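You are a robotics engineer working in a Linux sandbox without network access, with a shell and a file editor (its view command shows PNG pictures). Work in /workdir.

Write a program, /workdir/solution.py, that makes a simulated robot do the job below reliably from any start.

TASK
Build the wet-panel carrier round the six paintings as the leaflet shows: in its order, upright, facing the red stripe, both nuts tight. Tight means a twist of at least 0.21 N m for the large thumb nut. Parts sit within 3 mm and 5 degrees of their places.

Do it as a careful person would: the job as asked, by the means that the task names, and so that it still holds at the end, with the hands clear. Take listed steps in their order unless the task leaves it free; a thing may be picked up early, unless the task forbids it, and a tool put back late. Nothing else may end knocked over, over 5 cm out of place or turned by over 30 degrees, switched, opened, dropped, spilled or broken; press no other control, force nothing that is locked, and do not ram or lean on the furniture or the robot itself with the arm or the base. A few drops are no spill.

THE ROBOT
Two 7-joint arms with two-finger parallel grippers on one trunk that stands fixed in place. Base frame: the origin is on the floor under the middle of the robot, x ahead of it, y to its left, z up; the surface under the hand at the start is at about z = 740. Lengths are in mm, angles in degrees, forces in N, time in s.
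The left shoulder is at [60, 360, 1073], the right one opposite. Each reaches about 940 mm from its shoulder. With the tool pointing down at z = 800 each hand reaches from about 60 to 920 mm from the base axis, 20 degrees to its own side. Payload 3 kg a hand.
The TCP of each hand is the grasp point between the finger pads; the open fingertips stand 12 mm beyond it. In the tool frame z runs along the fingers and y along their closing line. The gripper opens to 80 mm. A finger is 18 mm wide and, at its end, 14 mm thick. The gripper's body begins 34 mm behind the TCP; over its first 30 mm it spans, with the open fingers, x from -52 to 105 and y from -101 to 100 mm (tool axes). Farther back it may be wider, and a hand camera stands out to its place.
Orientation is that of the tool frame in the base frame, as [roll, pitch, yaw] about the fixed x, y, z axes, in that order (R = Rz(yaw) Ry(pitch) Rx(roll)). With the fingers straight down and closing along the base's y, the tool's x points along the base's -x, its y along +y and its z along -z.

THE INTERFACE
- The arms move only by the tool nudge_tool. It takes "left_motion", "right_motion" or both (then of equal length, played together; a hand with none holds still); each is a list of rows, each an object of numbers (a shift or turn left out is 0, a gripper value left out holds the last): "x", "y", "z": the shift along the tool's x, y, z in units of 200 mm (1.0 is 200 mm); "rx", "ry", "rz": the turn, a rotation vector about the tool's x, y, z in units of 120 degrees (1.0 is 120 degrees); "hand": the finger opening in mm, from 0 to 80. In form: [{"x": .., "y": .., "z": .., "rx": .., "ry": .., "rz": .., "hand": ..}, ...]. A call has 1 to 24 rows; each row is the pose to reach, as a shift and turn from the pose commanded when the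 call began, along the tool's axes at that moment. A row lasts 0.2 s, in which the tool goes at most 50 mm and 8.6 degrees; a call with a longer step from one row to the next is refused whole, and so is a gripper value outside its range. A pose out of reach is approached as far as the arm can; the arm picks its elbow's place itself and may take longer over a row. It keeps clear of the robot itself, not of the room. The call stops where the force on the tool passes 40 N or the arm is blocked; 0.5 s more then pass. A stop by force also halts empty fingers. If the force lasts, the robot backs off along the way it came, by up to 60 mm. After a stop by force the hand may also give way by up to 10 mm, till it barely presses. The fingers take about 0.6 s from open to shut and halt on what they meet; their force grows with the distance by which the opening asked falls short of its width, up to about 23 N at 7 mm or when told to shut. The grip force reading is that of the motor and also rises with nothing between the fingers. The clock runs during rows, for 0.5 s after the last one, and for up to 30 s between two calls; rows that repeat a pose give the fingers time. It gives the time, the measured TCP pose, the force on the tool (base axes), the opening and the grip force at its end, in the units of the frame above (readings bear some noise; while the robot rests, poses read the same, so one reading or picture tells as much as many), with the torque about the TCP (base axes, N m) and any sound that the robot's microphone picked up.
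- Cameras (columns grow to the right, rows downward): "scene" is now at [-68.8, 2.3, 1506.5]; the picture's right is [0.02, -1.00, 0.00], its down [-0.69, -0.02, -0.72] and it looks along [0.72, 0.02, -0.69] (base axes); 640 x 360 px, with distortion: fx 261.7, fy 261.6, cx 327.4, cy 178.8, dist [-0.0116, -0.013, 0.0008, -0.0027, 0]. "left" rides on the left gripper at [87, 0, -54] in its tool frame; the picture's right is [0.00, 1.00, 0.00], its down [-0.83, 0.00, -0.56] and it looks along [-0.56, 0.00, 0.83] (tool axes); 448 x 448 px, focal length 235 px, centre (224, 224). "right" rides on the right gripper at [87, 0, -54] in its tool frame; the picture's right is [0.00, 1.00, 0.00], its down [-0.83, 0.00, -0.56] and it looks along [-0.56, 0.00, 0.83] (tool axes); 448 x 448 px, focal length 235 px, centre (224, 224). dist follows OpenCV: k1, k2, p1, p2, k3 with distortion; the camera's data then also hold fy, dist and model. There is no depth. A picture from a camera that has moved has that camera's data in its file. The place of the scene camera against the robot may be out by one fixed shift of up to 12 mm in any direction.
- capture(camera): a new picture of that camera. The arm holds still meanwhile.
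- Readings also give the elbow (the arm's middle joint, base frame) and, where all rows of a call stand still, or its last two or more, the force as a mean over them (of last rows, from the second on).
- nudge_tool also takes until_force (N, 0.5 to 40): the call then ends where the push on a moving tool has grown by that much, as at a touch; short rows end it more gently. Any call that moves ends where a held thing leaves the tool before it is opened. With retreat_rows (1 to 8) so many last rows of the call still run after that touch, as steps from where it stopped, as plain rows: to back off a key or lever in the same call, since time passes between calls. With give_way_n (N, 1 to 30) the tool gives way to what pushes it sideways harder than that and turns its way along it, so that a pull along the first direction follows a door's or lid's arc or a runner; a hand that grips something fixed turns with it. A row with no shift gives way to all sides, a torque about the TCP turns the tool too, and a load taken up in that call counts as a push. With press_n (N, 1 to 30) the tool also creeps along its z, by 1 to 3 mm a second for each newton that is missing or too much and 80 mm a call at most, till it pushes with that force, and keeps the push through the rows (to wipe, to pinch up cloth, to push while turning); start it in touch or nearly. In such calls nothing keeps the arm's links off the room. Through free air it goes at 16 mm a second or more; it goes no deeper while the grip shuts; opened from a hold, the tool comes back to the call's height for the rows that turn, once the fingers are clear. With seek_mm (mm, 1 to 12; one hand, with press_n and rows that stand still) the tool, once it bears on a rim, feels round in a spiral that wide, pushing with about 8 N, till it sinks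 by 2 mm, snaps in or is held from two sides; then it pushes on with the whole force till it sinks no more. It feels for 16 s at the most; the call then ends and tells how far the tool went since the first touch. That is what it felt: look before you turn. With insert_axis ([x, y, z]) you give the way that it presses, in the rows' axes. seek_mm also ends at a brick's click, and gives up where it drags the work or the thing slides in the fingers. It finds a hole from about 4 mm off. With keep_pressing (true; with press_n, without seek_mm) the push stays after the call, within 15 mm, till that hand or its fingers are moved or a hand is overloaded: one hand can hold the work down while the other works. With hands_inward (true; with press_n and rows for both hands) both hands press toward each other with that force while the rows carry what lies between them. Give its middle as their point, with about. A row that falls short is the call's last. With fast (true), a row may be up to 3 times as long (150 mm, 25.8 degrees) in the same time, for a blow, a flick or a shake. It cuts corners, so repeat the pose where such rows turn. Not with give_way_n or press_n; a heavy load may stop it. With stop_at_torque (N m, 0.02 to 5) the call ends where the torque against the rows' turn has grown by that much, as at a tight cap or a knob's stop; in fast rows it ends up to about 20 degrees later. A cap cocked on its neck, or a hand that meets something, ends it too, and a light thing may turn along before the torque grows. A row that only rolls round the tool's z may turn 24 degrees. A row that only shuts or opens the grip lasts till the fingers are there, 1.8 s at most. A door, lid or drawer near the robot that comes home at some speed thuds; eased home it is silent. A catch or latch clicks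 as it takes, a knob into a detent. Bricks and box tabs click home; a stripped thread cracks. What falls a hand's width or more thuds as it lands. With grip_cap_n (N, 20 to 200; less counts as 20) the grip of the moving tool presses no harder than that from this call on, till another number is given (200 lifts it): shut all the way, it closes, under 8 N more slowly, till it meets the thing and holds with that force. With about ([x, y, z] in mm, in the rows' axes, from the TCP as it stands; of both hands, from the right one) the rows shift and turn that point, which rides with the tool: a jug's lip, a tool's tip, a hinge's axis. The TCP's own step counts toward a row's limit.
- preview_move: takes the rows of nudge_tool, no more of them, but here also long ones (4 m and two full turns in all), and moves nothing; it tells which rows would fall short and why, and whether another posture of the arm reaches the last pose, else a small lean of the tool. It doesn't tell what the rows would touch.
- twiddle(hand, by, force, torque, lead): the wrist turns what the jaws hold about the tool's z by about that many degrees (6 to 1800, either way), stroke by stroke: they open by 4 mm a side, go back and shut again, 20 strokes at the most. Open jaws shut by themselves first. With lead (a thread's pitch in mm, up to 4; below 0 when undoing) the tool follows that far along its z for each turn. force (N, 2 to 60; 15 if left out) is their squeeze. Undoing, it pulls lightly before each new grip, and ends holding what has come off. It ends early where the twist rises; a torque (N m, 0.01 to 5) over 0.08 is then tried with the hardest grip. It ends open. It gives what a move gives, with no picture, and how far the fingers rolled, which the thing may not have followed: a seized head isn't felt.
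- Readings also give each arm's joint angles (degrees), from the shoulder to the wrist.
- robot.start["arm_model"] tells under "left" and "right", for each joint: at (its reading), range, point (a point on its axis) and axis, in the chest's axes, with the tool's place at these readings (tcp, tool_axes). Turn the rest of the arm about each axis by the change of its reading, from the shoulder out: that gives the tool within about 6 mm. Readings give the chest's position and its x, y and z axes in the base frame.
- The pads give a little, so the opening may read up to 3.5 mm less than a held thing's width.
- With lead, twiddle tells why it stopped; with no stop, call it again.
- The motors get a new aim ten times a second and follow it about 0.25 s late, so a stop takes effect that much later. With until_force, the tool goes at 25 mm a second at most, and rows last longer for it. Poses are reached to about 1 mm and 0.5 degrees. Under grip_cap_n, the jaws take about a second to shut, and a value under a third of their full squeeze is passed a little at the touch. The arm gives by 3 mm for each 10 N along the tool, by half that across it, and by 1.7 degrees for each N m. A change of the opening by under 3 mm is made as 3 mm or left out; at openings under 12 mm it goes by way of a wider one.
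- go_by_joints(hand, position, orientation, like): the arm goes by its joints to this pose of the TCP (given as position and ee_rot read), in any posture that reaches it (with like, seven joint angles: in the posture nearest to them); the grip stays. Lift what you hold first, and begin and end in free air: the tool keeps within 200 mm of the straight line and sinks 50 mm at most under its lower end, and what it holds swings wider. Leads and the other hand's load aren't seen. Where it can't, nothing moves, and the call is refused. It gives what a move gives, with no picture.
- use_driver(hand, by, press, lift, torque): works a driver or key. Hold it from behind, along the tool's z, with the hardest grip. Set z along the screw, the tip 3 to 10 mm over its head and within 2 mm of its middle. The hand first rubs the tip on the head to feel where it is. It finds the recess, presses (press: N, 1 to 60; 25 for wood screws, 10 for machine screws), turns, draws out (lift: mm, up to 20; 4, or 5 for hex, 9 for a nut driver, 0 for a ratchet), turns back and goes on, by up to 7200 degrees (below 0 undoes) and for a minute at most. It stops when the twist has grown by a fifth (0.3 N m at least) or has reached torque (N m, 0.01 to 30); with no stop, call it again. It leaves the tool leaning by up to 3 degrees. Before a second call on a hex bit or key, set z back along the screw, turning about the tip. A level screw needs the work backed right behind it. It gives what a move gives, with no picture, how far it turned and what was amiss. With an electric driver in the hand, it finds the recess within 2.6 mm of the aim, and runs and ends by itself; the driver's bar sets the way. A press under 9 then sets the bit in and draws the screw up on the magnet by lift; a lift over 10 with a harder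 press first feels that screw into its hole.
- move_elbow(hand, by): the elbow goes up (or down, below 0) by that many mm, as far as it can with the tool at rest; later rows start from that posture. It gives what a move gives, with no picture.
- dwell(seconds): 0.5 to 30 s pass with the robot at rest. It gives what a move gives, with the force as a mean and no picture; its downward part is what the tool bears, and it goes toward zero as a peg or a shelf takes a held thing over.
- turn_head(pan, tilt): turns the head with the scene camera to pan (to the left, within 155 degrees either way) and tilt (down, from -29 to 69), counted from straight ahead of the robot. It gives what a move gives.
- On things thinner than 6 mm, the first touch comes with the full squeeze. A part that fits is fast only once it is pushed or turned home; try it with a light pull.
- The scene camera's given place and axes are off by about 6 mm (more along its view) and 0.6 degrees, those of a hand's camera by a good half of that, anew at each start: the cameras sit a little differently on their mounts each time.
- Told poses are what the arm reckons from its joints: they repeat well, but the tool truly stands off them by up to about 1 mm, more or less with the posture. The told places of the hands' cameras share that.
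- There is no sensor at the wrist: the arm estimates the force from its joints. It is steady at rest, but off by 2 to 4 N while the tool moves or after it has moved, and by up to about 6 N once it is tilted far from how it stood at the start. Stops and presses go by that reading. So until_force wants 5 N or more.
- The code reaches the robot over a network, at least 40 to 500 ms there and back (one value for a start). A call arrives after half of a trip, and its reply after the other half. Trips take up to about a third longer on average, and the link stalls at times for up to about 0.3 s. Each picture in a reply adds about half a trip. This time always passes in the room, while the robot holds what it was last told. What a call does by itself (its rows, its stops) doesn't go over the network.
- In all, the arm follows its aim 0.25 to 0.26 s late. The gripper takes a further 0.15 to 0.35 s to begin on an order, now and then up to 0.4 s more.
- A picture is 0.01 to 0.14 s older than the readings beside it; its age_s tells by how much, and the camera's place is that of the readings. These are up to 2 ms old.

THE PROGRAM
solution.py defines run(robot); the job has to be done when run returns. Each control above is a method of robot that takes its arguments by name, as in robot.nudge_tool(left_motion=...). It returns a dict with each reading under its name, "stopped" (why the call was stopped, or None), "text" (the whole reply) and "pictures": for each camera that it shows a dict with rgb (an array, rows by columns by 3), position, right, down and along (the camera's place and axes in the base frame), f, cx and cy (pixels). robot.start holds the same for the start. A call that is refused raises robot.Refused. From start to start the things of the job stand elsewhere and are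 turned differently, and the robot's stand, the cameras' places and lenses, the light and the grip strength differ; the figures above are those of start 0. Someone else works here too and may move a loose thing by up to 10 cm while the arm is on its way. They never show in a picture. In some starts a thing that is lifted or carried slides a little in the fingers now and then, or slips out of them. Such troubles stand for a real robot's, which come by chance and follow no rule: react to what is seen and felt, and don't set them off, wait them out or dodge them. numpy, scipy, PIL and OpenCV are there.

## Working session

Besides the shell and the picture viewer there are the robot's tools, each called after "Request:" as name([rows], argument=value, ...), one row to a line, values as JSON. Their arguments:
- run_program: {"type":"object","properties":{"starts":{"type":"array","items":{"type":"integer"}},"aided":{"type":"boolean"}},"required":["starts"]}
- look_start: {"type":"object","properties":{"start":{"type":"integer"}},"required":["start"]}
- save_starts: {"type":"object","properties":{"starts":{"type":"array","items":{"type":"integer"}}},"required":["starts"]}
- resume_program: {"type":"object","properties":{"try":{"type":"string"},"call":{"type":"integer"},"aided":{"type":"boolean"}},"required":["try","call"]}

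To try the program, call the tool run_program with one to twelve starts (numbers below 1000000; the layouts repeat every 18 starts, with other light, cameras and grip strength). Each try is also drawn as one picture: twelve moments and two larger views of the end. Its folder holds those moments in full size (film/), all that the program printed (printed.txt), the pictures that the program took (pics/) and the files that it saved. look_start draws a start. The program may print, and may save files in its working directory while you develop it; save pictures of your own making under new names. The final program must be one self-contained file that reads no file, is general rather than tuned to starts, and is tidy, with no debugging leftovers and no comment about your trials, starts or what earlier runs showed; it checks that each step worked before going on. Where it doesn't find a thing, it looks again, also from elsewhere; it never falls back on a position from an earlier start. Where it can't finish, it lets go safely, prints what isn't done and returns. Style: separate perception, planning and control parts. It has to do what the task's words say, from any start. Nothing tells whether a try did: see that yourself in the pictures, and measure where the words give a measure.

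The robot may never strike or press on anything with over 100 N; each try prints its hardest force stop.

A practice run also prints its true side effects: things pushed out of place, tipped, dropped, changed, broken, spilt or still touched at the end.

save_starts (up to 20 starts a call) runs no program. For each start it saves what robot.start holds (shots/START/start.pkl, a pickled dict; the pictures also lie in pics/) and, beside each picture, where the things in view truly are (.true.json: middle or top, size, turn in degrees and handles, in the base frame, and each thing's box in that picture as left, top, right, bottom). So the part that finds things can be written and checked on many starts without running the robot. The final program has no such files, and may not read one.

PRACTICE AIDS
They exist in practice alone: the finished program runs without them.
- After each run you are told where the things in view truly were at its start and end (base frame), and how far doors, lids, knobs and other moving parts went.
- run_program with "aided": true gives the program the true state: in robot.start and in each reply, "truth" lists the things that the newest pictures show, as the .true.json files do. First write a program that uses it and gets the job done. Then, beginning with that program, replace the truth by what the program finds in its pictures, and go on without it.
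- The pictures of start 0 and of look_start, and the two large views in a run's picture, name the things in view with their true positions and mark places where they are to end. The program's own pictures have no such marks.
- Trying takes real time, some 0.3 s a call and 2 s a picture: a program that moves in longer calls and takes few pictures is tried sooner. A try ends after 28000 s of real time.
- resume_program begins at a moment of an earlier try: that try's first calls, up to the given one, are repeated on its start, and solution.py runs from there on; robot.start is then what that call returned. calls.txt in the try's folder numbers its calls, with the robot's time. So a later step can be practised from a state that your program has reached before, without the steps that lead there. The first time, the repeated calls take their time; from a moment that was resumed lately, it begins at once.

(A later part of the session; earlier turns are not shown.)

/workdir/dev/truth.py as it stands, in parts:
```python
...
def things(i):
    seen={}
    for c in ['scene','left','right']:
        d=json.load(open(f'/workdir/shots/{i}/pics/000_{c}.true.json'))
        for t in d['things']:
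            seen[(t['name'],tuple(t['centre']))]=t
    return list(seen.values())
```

```bash
cd /workdir; cat src/f_control.py; cat dev/x.py; cat dev/mk.sh
```

```text
# =====================================================================================
# Control
# =====================================================================================

class Trouble(Exception):
    """A step didn't go as planned."""


class Arms:
    """Moves the two hands and keeps their latest readings."""

    ROWS = 22

    def __init__(self, robot):
        self.robot = robot
        self.cameras = {name: Camera(name) for name in HANDS + ("scene",)}
        chest = np.eye(4)
        chest[:3, :3], chest[:3, 3] = np.transpose(robot.start["chest axes"]), robot.start["chest position"]
        self.linkages = {hand: Linkage(robot.start["arm_model"][hand], chest) for hand in HANDS}
        self.aims = {}
        self._read(robot.start)

    def _read(self, reply):
        self.reply, self.stopped = reply, bool(reply.get("stopped"))
        self.tools = {hand: frame(*reply[hand + "_position"], *reply[hand + "_ee_rot"][::-1]) for hand in HANDS}
        self.gaps = {hand: reply[hand + "_finger_gap"] for hand in HANDS}
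        self.angles = {hand: np.array(reply[hand + "_joint angles"], float) for hand in HANDS}
        self.forces = {hand: np.array(reply[hand + "_contact_force"], float) for hand in HANDS}
        for hand, tool in self.tools.items():
            miss = to_twist(inverse(self.aims.get(hand, tool)) @ tool)
            if hand not in self.aims or np.linalg.norm(miss[:3]) > 3 or np.linalg.norm(miss[3:]) > 1:
                self.aims[hand] = tool

    def _nudge(self, hand, poses, gap=None, **options):
        rows = []
        for pose in poses:
            values = to_twist(inverse(self.aims[hand]) @ pose) / [200, 200, 200, 120, 120, 120]
            rows.append(dict(zip(("x", "y", "z", "rx", "ry", "rz"), map(float, values))))
            if gap is not None:
                rows[-1]["hand"] = float(gap)
        reply = self.robot.nudge_tool(**{hand + "_motion": rows}, **options)
        start, self.aims[hand] = self.aims[hand], poses[-1]
        self._read(reply)
        if self.stopped or "press_n" in options:
            self.aims[hand] = self.tools[hand]
        if self.stopped and "until_force" in options:
            line = poses[-1][:3, 3] - start[:3, 3]
            share = (self.tools[hand][:3, 3] - start[:3, 3]) @ line / max(line @ line, 1e-6)
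            self.aims[hand] = blend(hand, start, poses[-1], np.clip(share, 0, 1))

    def follow(self, hand, poses, step=45.0, turn=7.5, gap=None, **options):
        """Takes the tool through the poses. False if a stop ended the move."""
        rows = way(hand, [self.aims[hand]] + list(poses), step, turn)
        for first in range(0, len(rows), self.ROWS):
            self._nudge(hand, rows[first:first + self.ROWS], gap, **options)
            if self.stopped:
                return False
        return True

    def move(self, hand, *poses, **options):
        """A move through free air, which has to arrive."""
        if not self.follow(hand, poses, **options):
            raise Trouble(f"the {hand} hand was stopped on its way")
        if np.linalg.norm(self.tools[hand][:3, 3] - poses[-1][:3, 3]) > 6:
            raise Trouble(f"the {hand} hand fell short")

    def swing(self, hand, pose, posture):
        """A move by the joints. False if the robot refuses it."""
        angles = Rotation.from_matrix(pose[:3, :3]).as_euler("xyz", degrees=True)
        try:
            reply = self.robot.go_by_joints(hand=hand, position=pose[:3, 3].tolist(), orientation=angles.tolist(),
                                            like=posture.tolist())
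        except self.robot.Refused:
            return False
        self.aims[hand] = pose
        self._read(reply)
        if self.stopped:
            raise Trouble(f"the {hand} hand was stopped on its way")
        return True

    def travel(self, room, goal, gap=None):
        """Takes a hand to a pose anywhere in its reach."""
        hand = room.hand
        if np.abs(to_twist(inverse(self.aims[hand]) @ goal) / [8, 8, 8, 1, 1, 1]).max() < 12:
            if room.clear(way(hand, [self.aims[hand], goal], 15.0, 10.0), min(room.spare(goal) - 2, 15)):
                return self.move(hand, goal, gap=gap)
        for first, last, posture in room.routes(self.aims[hand], goal, self.linkages[hand], self.angles[hand]):
            if np.abs(first - self.aims[hand]).max() > 2:
                self.move(hand, first)
            if posture is None:
                self.move(hand, last)
            if posture is None or self.swing(hand, last, posture):
                return self.move(hand, goal, gap=gap)
        raise Trouble(f"the {hand} hand has no clear way")

    def feel(self, hand, pose, force=6.0, step=4.0):
        """Moves gently toward a pose. True if the tool met something first."""
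        return not self.follow(hand, [pose], step=step, turn=2.0, until_force=force)

    def settle(self, hand, pose, point=(0, 0, 0), tolerance=0.25, tries=8):
        """Brings a point of the tool over its goal. The joints land in small steps, so the aim is varied till one fits."""
        aim = pose
        for attempt in range(tries):
            self.move(hand, raised(aim, 1.2 * (attempt % 2)), step=15.0, turn=3.0)
            miss = (apply(self.tools[hand], point) - apply(pose, point)) * [1, 1, 0]
            if np.linalg.norm(miss) < tolerance:
                break
            aim = frame(*(-0.6 * miss)) @ aim
        self.aims[hand] = self.tools[hand]

    def press_down(self, hand, depth, force=8.0, step=1.5):
        """Lowers the tool by a depth, and follows where a chamfer leads it aside. Returns the depth left to go."""
        bottom = self.tools[hand][2, 3] - depth
        for _ in range(5):
            before = self.tools[hand][2, 3]
            if not self.feel(hand, raised(self.aims[hand], bottom - self.aims[hand][2, 3]), force, step):
                break
            if before - self.tools[hand][2, 3] < 0.7:
                break
            aside = (self.tools[hand][:3, 3] - self.aims[hand][:3, 3]) * [1, 1, 0]
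            self.follow(hand, [frame(*aside) @ self.aims[hand]])
        return self.tools[hand][2, 3] - bottom

    def grip(self, hand, gap):
        self._nudge(hand, [self.aims[hand]], gap)
        return self.gaps[hand]

    def rest(self, seconds=0.5):
        self._read(self.robot.dwell(seconds=seconds))

    def picture(self, name):
        self.rest()
        picture = self.robot.capture(camera=name)["pictures"][name]
        return View(self.cameras[name], picture, self.tools, self.gaps)
# ---- development harness (never part of the final file)
import pickle, time
np.set_printoptions(precision=2, suppress=True, linewidth=200)
SHOTS = []
def log(*a):
    open('log.txt', 'a').write(' '.join(map(str, a)) + '\n')
def desc(T):
    e = Rotation.from_matrix(T[:3, :3]).as_euler('xyz', degrees=True)
    return '(%.2f %.2f %.2f | yaw %.2f p %.2f r %.2f)' % (*T[:3, 3], e[2], e[1], e[0])
class Spy:
    def __init__(s, robot): s.r = robot; s.start = robot.start; s.start.setdefault('arm_model', pickle.load(open('/workdir/shots/3/start.pkl', 'rb'))['arm_model']); s.Refused = robot.Refused; s.n = 0; s.last = robot.start
    def __getattr__(s, name):
        f = getattr(s.r, name)
        def call(**kw):
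            s.n += 1
            try: rep = f(**kw)
            except s.Refused as e: log('  #%d REFUSED' % s.n, name, e); raise
            if name == 'capture':
                rep['readings'] = {k: v for k, v in s.last.items() if k not in ('pictures', 'truth', 'text', 'arm_model')}
                SHOTS.append((str(s.n), kw['camera'], rep)); log('  #%d capture %s shot %d' % (s.n, kw['camera'], len(SHOTS) - 1))
            elif name != 'preview_move':
                s.last = rep
                if name != 'dwell':
                    h = kw.get('hand') or ('left' if 'left_motion' in kw else 'right')
                    log('  #%d %s %s' % (s.n, name[:5], h[0]), len(kw.get(h + '_motion', [])), {k: (np.round(v) if k == 'like' else v) for k, v in kw.items() if 'motion' not in k and k not in ('hand', 'position', 'orientation')} or '', rep[h + '_position'], rep[h + '_ee_rot'], 'F', rep[h + '_contact_force'], 'M', rep[h + '_moment'], 'gap', rep[h + '_finger_gap'], 'q', np.round(rep[h + '_joint angles']).astype(int), 't', rep['t'], rep['stopped'] or '')
                    extra = [l for l in rep['text'].split('\n') if not l.startswith(('t:', 'left_', 'right_', 'chest', 'head', 'left j', 'right j', 'truth'))]
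                    if extra: log('     ', ' | '.join(extra)[:500])
            return rep
        return call
def save_shots(): pickle.dump(SHOTS, open('shots.pkl', 'wb'))
def truth_scene(start):
    import sys; sys.path.insert(0, '/workdir/dev')
    from truth import things
    T = things(start % 18)
    kinds = {'carrier floor': 'floor', 'grooved end wall': 'wall', 'plywood guard': 'guard', 'landscape painting': 'painting', 'clamping bar': 'bar', 'carrying handle': 'handle', 'large thumb nut': 'nut'}
    out = []
    for t in T:
        if t['name'] not in kinds: continue
        k = kinds[t['name']]
        z = t['foot_top_z'][0] + (TENON if k == 'wall' else 0)
        p = Part(k, frame(t['centre'][0], t['centre'][1], z, t['yaw'])); out.append(p)
        if k == 'wall': out.append(Part('stand', frame(t['centre'][0], t['centre'][1], TABLE, t['yaw'])))
        if k == 'guard': out.append(Part('rack', p.pose @ frame(0, -SLOT_Y[0], -SLOT_FLOOR)))
    return out
PARK = {h: tool_pose(330, 620 * SIDE[h], 1100) for h in HANDS}
VIEW_SLACK = (.5, .5, .5, .06, .06, .06)
def survey(a, start):
    sc = truth_scene(start); V = []
    for h in HANDS: a.move(h, raised(a.tools[h], 1080 - a.tools[h][2, 3]), PARK[h])
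    for h in HANDS:
        s = SIDE[h]
        for x, y, z, yaw, pitch in ((480, 520, 1100, -10, -10), (600, 330, 1080, -70, -10), (620, 130, 1100, -30, -20), (600, 130, 1080, 60, -10)):
            a.move(h, tool_pose(x, y * s + 50, z, yaw * s, pitch)); V.append(a.picture(h))
        a.move(h, PARK[h])
    fr = {p: (3, 3, 0, 0, 0, 2) for p in sc}; fr.update({a.cameras[h]: (3, 3, 3, .4, .4, .4) for h in HANDS})
    refine(V, sc, fr, tolerances=(4, 3, 2, 1))
    fr.update({v: VIEW_SLACK for v in V}); refine(V, sc, fr, tolerances=(1, .7))
    for h in HANDS: log(h, to_twist(a.cameras[h].pose))
    return sc
def dump(a, sc, name):
    idx = {p: i for i, p in enumerate(sc)}
    pickle.dump(dict(parts=[(p.kind, p.pose, idx.get(p.parent, p.parent) if p.parent is not None else None, p.name) for p in sc], cams={k: c.pose for k, c in a.cameras.items()}), open(name + '.pkl', 'wb'))
    log('=== dump', name, 'at call', a.robot.n)
def load(a, path):
    d = pickle.load(open(path, 'rb')); sc = [Part(k, p, par, n) for k, p, par, n in d['parts']]
    for p in sc:
        if isinstance(p.parent, int): p.parent = sc[p.parent]
    for k, p in d['cams'].items(): a.cameras[k].pose = p
    return sc
def run(robot):
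    try: test(Spy(robot))
    finally: save_shots()
def kind(sc, k, key=lambda p: -p.pose[1, 3]): return sorted([p for p in sc if p.kind == k], key=key)
#!/bin/bash
cd /workdir; cat src/[a-z]_*.py dev/x.py "$@" > solution.py; python -m py_compile solution.py
```

```bash
cd /workdir; cat dev/e5.py; cat dev/e6.py; cat dev/e7.py; cat dev/h.py; cat dev/show.py; cat dev/truth.py
```

```text
class J:
    def __init__(s, a, sc): s.a, s.sc = a, sc; s.floor = kind(sc, 'floor')[0]
    def room(s, h, without=(), neighbours=None): return Room(h, [p for p in s.sc if p not in without], s.a.tools, s.a.gaps, neighbours)
    def travel(s, h, goal, gap=None):
        t = time.time(); s.a.travel(s.room(h), goal, gap)
    def pick(s, h, part, G, gap, lift, hover=60):
        a = s.a
        s.travel(h, part.world() @ G @ frame(z=-hover), gap)
        v = a.picture(h); refine([v], s.sc, {part: (3, 3, 0, 0, 0, 2)}); log('pick', part.kind, desc(part.pose), np.round(support([v], s.sc, part), 2), 'room', s.room(h, [part]).spare(part.world() @ G, gap))
        a.move(h, part.world() @ G @ frame(z=-22))
        if a.feel(h, part.world() @ G, 9): log('MET something')
        a.grip(h, 0); part.attach(h, a.tools)
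        a.feel(h, raised(a.aims[h], lift), 12)
    def walls(s): return [p for p in s.sc if p.kind == 'wall' and p.parent is s.floor]
    def wall(s, h, wall, side, flip):
        a, floor = s.a, s.floor
        G = frame(yaw=flip) @ tool_pose(0, -27, WALL_HEIGHT - 1, 90)
        s.pick(h, wall, G, 44, 18)
        seat = frame(side * WALL_X, 0, FLOOR_TOP, 90 + 90 * side)
        goal = lambda up: floor.pose @ seat @ frame(0, 0, up) @ inverse(wall.pose)
        s.travel(h, goal(40)); a.move(h, goal(14))
        v = a.picture(h)
        refine([v], s.sc, {wall: (.5, 2, 2, 2, .7, .7), floor: (2, 2, 0, 0, 0, 1), v: VIEW_SLACK}, tolerances=(3, 2, 1, .7))
        a.settle(h, goal(11), apply(wall.pose, (0, 0, -TENON)), 0.5, 4)
        left = a.press_down(h, wall.world(a.tools)[2, 3] - TABLE - FLOOR_TOP + 1)
        log('wall seated', left, desc(inverse(floor.pose @ seat) @ wall.world(a.tools)))
        a.grip(h, 30); wall.parent, wall.pose = floor, seat
        a.move(h, raised(a.aims[h], 60))
    def watch(s, o, target, headings, poses):
        room = s.room(o, neighbours=poses)
        p = next(viewpoints(room, target, headings)); s.travel(o, p, 80)
    def groove(s, k):
        """frame of groove k's mouth, from the fitted walls"""
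        ends = sorted((apply(w.pose, (2, GROOVE_Y[k] * np.sign(w.pose[0, 0]), WALL_HEIGHT)) for w in s.walls()), key=lambda p: p[0])
        d = ends[1] - ends[0]
        return s.floor.pose @ frame(*((ends[0] + ends[1]) / 2), np.degrees(np.arctan2(d[1], d[0])))
    def fit(s, part, hands, do_search=False):
        V = [s.a.picture(h) for h in hands]
        if do_search: search(V, s.sc, part, (6, 0, 8, 0, 8, 0), (1, 1, 1, 1, .7, 1))
        fr = {part: (3, .4, 3, .7, 3, .7), s.floor: (1.5, 1.5, 0, 0, 0, .7), **{w: (.3, .3, .1, .1, .3, .2) for w in s.walls()}, **{v: VIEW_SLACK for v in V}}
        err = refine(V, s.sc, fr, tolerances=(2.5, 1.5, 1, .7))
        log('fit', desc(part.pose), err[part], np.round(support(V, s.sc, part), 2), 'floor', desc(s.floor.pose), [np.round(support(V, s.sc, w), 2) for w in s.walls()], [to_twist(v.pose)[:3] for v in V])
        return V
def test(robot):
    a = Arms(robot); sc = load(a, '/workdir/runs/012_start3/s0.pkl'); j = J(a, sc)
    W = kind(sc, 'wall')
    for w, side in zip(W, (1, -1)): w.parent, w.pose = j.floor, frame(side * WALL_X, 0, FLOOR_TOP, 90 + 90 * side)
    V = []
    for hd, d, el in ((9, 200, 60), (99, 200, 80), (99, 250, 40)):
        p = next(viewpoints(j.room('right'), apply(j.floor.pose, (0, 0, 110)), [hd], (d, d + 40), (el, el - 10)))
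        j.travel('right', p, 80); V.append(a.picture('right'))
    err = refine(V, sc, {j.floor: (2, 2, 0, 0, 0, 1), W[0]: (1, 1, 1, 1, 1, 1), W[1]: (1, 1, 1, 1, 1, 1), **{v: VIEW_SLACK for v in V}})
    for w in W: log(desc(w.pose), err[w])
    j.travel('right', PARK['right']); dump(a, sc, 's3')
    g = kind(sc, 'guard')[0]; h = 'left'
    room = j.room(h, [g])
    Gf = lambda x, lean: tool_pose(-x, 0, 27, 0, lean) if False else frame(yaw=180) @ tool_pose(x, 0, 27, 0, -lean)
    for lean in (35, 40, 45, 50, 55, 60):
        log(lean, [(x, round(float(room.spare(g.pose @ Gf(x, lean), 16)), 1)) for x in (64, 66, 68, 70, 72)], reach_left(h, g.pose @ Gf(68, lean)))
    G = Gf(69, 50)
    j.pick(h, g, G, 20, 20, 50); a.picture(h)
    a.move(h, raised(a.aims[h], 100)); a.picture(h); dump(a, sc, 's4')
def test(robot):
    a = Arms(robot); sc = load(a, '/workdir/runs/017_start3/s4.pkl'); j = J(a, sc)
    g = [p for p in sc if p.parent == 'left'][0]; h, o = 'left', 'right'
    flip = None
    for f in (0, 180):
        t = j.groove(7) @ frame(0, 9, 0, f) @ inverse(g.pose); log(f, reach_left(h, t), j.room(h).spare(raised(t, 10)))
    flip = frame(yaw=max((0, 180), key=lambda f: reach_left(h, j.groove(7) @ frame(0, 9, 0, f) @ inverse(g.pose))))
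    goal = lambda up, dx=0, dy=0: j.groove(7) @ frame(dx, dy, up) @ flip @ inverse(g.pose)
    j.watch(o, j.groove(7)[:3, 3], [yaw_of(j.floor.pose) + 90, yaw_of(j.floor.pose) - 90], [goal(10), goal(0)])
    j.travel(h, goal(15, 0, 9)); j.fit(g, [h, o], True)
    a.move(h, goal(4, 0, 9)); a.feel(h, goal(-1, 0, 9), 6, 1.5)
    a.grip(h, 13); g.attach(j.floor, a.tools); g.pose = inverse(j.floor.pose) @ j.groove(7) @ frame(0, 9, 0) @ flip
    a.picture(o)
    G = frame(yaw=180) @ tool_pose(0, 0, 33, 0, -20)
    a.move(h, g.world() @ G, step=15, turn=4); a.picture(o)
    a.grip(h, 0); g.attach(h, a.tools); a.move(h, raised(a.aims[h], 6), goal(6), step=10)
    j.fit(g, [h, o], True); dump(a, sc, 's5')
    rel = lambda: desc(inverse(j.groove(7) @ flip) @ g.world(a.tools))
    for dx, dy in ((0, 0), (.6, 0), (-.6, 0), (1.2, 0), (-1.2, 0), (0, 1), (0, -1), (1.8, 0), (-1.8, 0)):
        a.settle(h, goal(2, dx, dy), apply(g.pose, (0, 0, 0)), 0.25, 6); log('TRY', dx, dy, rel())
        met = a.feel(h, raised(a.aims[h], -8), 8, 1.5); before = g.pose.copy()
        j.fit(g, [o], True); log('  RESULT', met, rel(), a.forces[h], 'moved', to_twist(inverse(before) @ g.pose))
        a.move(h, raised(a.aims[h], 16), step=8); a.move(h, goal(5))
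"""offline helpers"""
import pickle, glob, os, sys
import numpy as np
_src = ''.join(open(f).read() for f in sorted(glob.glob('/workdir/src/[a-z]_*.py')))
exec(compile(_src, 'all', 'exec'), globals())
from PIL import Image, ImageDraw
np.set_printoptions(precision=2, suppress=True, linewidth=200)

def tool_from(rd, h):
    T = frame(*rd[h + '_position'], *rd[h + '_ee_rot'][::-1]); return T

def load_shots(run, cams=None):
    cams = cams or {n: Camera(n) for n in ('left', 'right', 'scene')}
    S = pickle.load(open(f'{run}/shots.pkl', 'rb')); V = []
    for tag, cam, rep in S:
        rd = rep.get('readings')
        tools = {h: tool_from(rd, h) if rd else frame(0, 0, 3000) for h in HANDS}
        gaps = {h: rd[h + '_finger_gap'] if rd else 80 for h in HANDS}
        v = View(cams[cam], rep['pictures'][cam], tools, gaps); v.tag = tag; v.truth = rep.get('truth'); V.append(v)
    return V, cams

def scene_from_truth(T):
    kinds = {'carrier floor': 'floor', 'grooved end wall': 'wall', 'plywood guard': 'guard', 'landscape painting': 'painting', 'clamping bar': 'bar', 'carrying handle': 'handle', 'large thumb nut': 'nut'}
    out = []; seen = set()
    for t in T:
        key = (t['name'], tuple(t['centre']))
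        if t['name'] not in kinds or key in seen: continue
        seen.add(key); k = kinds[t['name']]
        z = t['foot_top_z'][0] + (TENON if k == 'wall' else 0)
        p = Part(k, frame(t['centre'][0], t['centre'][1], z, t['yaw'])); out.append(p)
        if k == 'wall': out.append(Part('stand', frame(t['centre'][0], t['centre'][1], TABLE, t['yaw'])))
        if k == 'guard': out.append(Part('rack', p.pose @ frame(0, -SLOT_Y[0], -SLOT_FLOOR)))
    return out

def overlay(view, scene, parts=None, scale=2, crop=None, found=True):
    im = np.clip(view.rgb, 0, 255).astype(np.uint8).copy()
    edge = cv2.Canny((view.free * 255).astype(np.uint8), 50, 100) > 0
    im[edge] = (255, 0, 255)
    im = cv2.resize(im, None, fx=scale, fy=scale, interpolation=cv2.INTER_CUBIC)
    parts = scene if parts is None else parts
    if parts:
        e = Edges(view, parts, scene, 3)
        if len(e.pixel):
            f, s = e.nearest(np.zeros(len(e.pixel)), 1.0)
            for p, n, ff, ss, w in zip(e.pixel, e.normal, f, s, e.weight):
                t = np.array([n[1], -n[0]]) * 2.0
                ok = ss > 0.4 and abs(ff) < 0.9
                col = (0, 255, 0) if ok else (255, 0, 0) if ss > 0.4 else (0, 0, 255)
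                if w <= 0.151: col = (0, 255, 255)
                a, b = ((p - t + .5) * scale - .5) * 16, ((p + t + .5) * scale - .5) * 16
                cv2.line(im, tuple(a.astype(int).tolist()), tuple(b.astype(int).tolist()), col, 1, cv2.LINE_AA, 4)
    if view.camera.name != 'scene': im = im[::-1, ::-1]
    if crop: im = im[crop[1] * scale:crop[3] * scale, crop[0] * scale:crop[2] * scale]
    return np.ascontiguousarray(im)

def mosaic(ims, out, cols=2, labels=None):
    h = max(i.shape[0] for i in ims); w = max(i.shape[1] for i in ims)
    M = np.zeros((h * ((len(ims) + cols - 1) // cols), w * cols, 3), np.uint8)
    for j, i in enumerate(ims):
        i = np.ascontiguousarray(i)
        if labels: cv2.putText(i, str(labels[j]), (4, 14), cv2.FONT_HERSHEY_SIMPLEX, 0.5, (255, 255, 0), 1, cv2.LINE_AA)
        M[h * (j // cols):h * (j // cols) + i.shape[0], w * (j % cols):w * (j % cols) + i.shape[1]] = i
    Image.fromarray(M).save(out)

def desc(T):
    e = Rotation.from_matrix(T[:3, :3]).as_euler('xyz', degrees=True)
    return '(%.1f %.1f %.1f | yaw %.2f p %.2f r %.2f)' % (*T[:3, 3], e[2], e[1], e[0])

def edge_report(views, scene, part, select, axis, tol=2.5, label=''):
    """least-squares offset (mm) along a local axis of the pieces chosen by select(local points, normals)"""
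    A = []; B = []
    for v in views:
        e = Edges(v, [part], scene, 8)
        if not len(e.pixel): continue
        f, s = e.nearest(np.zeros(len(e.pixel)), tol)
        J = e.jacobian(e.misfit()[1], part)[:, :3]
        ax = axis(e.local) if callable(axis) else np.array(axis, float)
        j = (J * ax).sum(1)
        m = select(e.local) & (s > 0.5) & (e.weight > 0.16) & (abs(j) > 0.5 * np.linalg.norm(J, axis=1))
        A += list(j[m]); B += list(f[m])
    A = np.array(A); B = np.array(B)
    if len(A): print('%-22s n=%3d median %.2f  iqr %.2f' % (label, len(A), np.median(B / A), np.subtract(*np.percentile(B / A, [75, 25]))))
    else: print(label, 'none')

def truth_scene(start):
    from truth import things
    return scene_from_truth(things(start % 18))

def load_state(path, cams):
    d = pickle.load(open(path, 'rb')); sc = [Part(k, p, par, n) for k, p, par, n in d['parts']]
    for p in sc:
        if isinstance(p.parent, int): p.parent = sc[p.parent]
    for k, p in d['cams'].items(): cams[k].pose = p
    return sc
VIEW_SLACK = (.5, .5, .5, .06, .06, .06)
from h import *
import sys
run=sorted(glob.glob('../runs/%03d_*'%int(sys.argv[1])))[-1]
V,cams=load_shots(run)
idx=[int(i) for i in sys.argv[2].split(',')] if len(sys.argv)>2 and sys.argv[2]!='all' else range(len(V))
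scale=int(sys.argv[3]) if len(sys.argv)>3 else 1
crop=[int(i) for i in sys.argv[4].split(',')] if len(sys.argv)>4 else None
for v in V: v.free[:]=True
os.system("rm -f ../tmp/a.png")
ims=[overlay(V[i],[],[],scale,crop) for i in idx]
mosaic(ims,'../tmp/a.png',max(1,min(len(ims),1400//ims[0].shape[1])),labels=[f'{i} {V[i].camera.name} #{V[i].tag}' for i in idx])
import json,pickle
def things(i):
    seen={}
    for c in ['scene','left','right']:
        d=json.load(open(f'/workdir/shots/{i}/pics/000_{c}.true.json'))
        for t in d['things']:
            seen[(t['name'],tuple(t['centre']))]=t
    return list(seen.values())
```

View /workdir/start0/pics/000_scene.png

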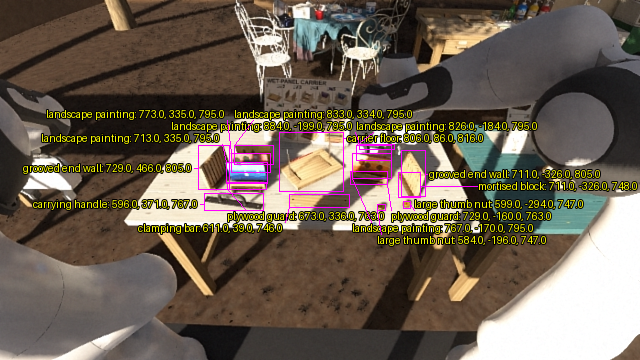

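```bash
cd /workdir/dev; python show.py 12 all 1; ls ../runs/012_start3 ../runs/018_start3; ls ../shots; python - <<'E'
from truth import things
for t in things(3): print({k:v for k,v in t.items() if k not in ('box',)})
E
```

```text
../runs/012_start3:
calls.txt
film
film.png
log.txt
pics
printed.txt
s0.pkl
s1.pkl
s2.pkl
shots.pkl
solution.py

../runs/018_start3:
calls.txt
film
film.png
log.txt
pics
printed.txt
s5.pkl
shots.pkl
solution.py
0
1
10
1000
11
12
13
14
15
16
17
18
19
2
23
28
3
36
4
41
46
5
5000
6
7
8
9
{'name': 'carrier floor', 'centre': [631.0, 11.0, 816.0], 'size': [232.0, 166.0, 153.0], 'yaw': 9.0, 'tilt': 0, 'foot_top_z': [740.0, 893.0]}
{'name': 'grooved end wall', 'centre': [589.0, 406.0, 805.0], 'size': [16.0, 152.0, 117.0], 'yaw': -77.0, 'tilt': 0, 'foot_top_z': [747.0, 864.0]}
{'name': 'plywood guard', 'centre': [553.0, 224.0, 763.0], 'size': [150.0, 4.0, 36.0], 'yaw': -81.0, 'tilt': 0, 'foot_top_z': [745.0, 781.0]}
{'name': 'grooved end wall', 'centre': [513.0, -439.0, 805.0], 'size': [16.0, 152.0, 117.0], 'yaw': 66.0, 'tilt': 0, 'foot_top_z': [747.0, 864.0]}
{'name': 'plywood guard', 'centre': [567.0, -238.0, 763.0], 'size': [150.0, 4.0, 36.0], 'yaw': -81.0, 'tilt': 0, 'foot_top_z': [745.0, 781.0]}
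{'name': 'landscape painting', 'centre': [666.0, -222.0, 795.0], 'size': [150.0, 4.0, 100.0], 'yaw': -81.0, 'tilt': 0, 'foot_top_z': [745.0, 845.0]}
{'name': 'landscape painting', 'centre': [593.0, 230.0, 795.0], 'size': [150.0, 4.0, 100.0], 'yaw': -81.0, 'tilt': 0, 'foot_top_z': [745.0, 845.0]}
{'name': 'landscape painting', 'centre': [725.0, -213.0, 795.0], 'size': [150.0, 4.0, 100.0], 'yaw': -81.0, 'tilt': 0, 'foot_top_z': [745.0, 845.0]}
{'name': 'landscape painting', 'centre': [712.0, 248.0, 795.0], 'size': [150.0, 4.0, 100.0], 'yaw': -81.0, 'tilt': 0, 'foot_top_z': [745.0, 845.0]}
{'name': 'landscape painting', 'centre': [607.0, -232.0, 795.0], 'size': [150.0, 4.0, 100.0], 'yaw': -81.0, 'tilt': 0, 'foot_top_z': [745.0, 845.0]}
{'name': 'landscape painting', 'centre': [652.0, 239.0, 795.0], 'size': [150.0, 4.0, 100.0], 'yaw': -81.0, 'tilt': 0, 'foot_top_z': [745.0, 845.0]}
{'name': 'clamping bar', 'centre': [433.0, -4.0, 746.0], 'size': [232.0, 48.0, 12.0], 'yaw': -92.0, 'tilt': 0, 'foot_top_z': [740.0, 752.0]}
{'name': 'carrying handle', 'centre': [471.0, 300.0, 767.0], 'size': [232.0, 26.0, 55.0], 'yaw': 88.0, 'tilt': 0, 'foot_top_z': [740.0, 795.0]}
{'name': 'large thumb nut', 'centre': [508.0, -143.0, 747.0], 'size': [28.0, 28.0, 14.0], 'yaw': 0.0, 'tilt': 0, 'foot_top_z': [740.0, 754.0]}
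{'name': 'large thumb nut', 'centre': [629.0, -510.0, 747.0], 'size': [28.0, 28.0, 14.0], 'yaw': 38.0, 'tilt': 0, 'foot_top_z': [740.0, 754.0]}
{'name': 'slotted drying block', 'centre': [633.0, 236.0, 750.0], 'size': [120.0, 190.0, 20.0], 'yaw': -81.0, 'tilt': 0, 'foot_top_z': [740.0, 760.0]}
```

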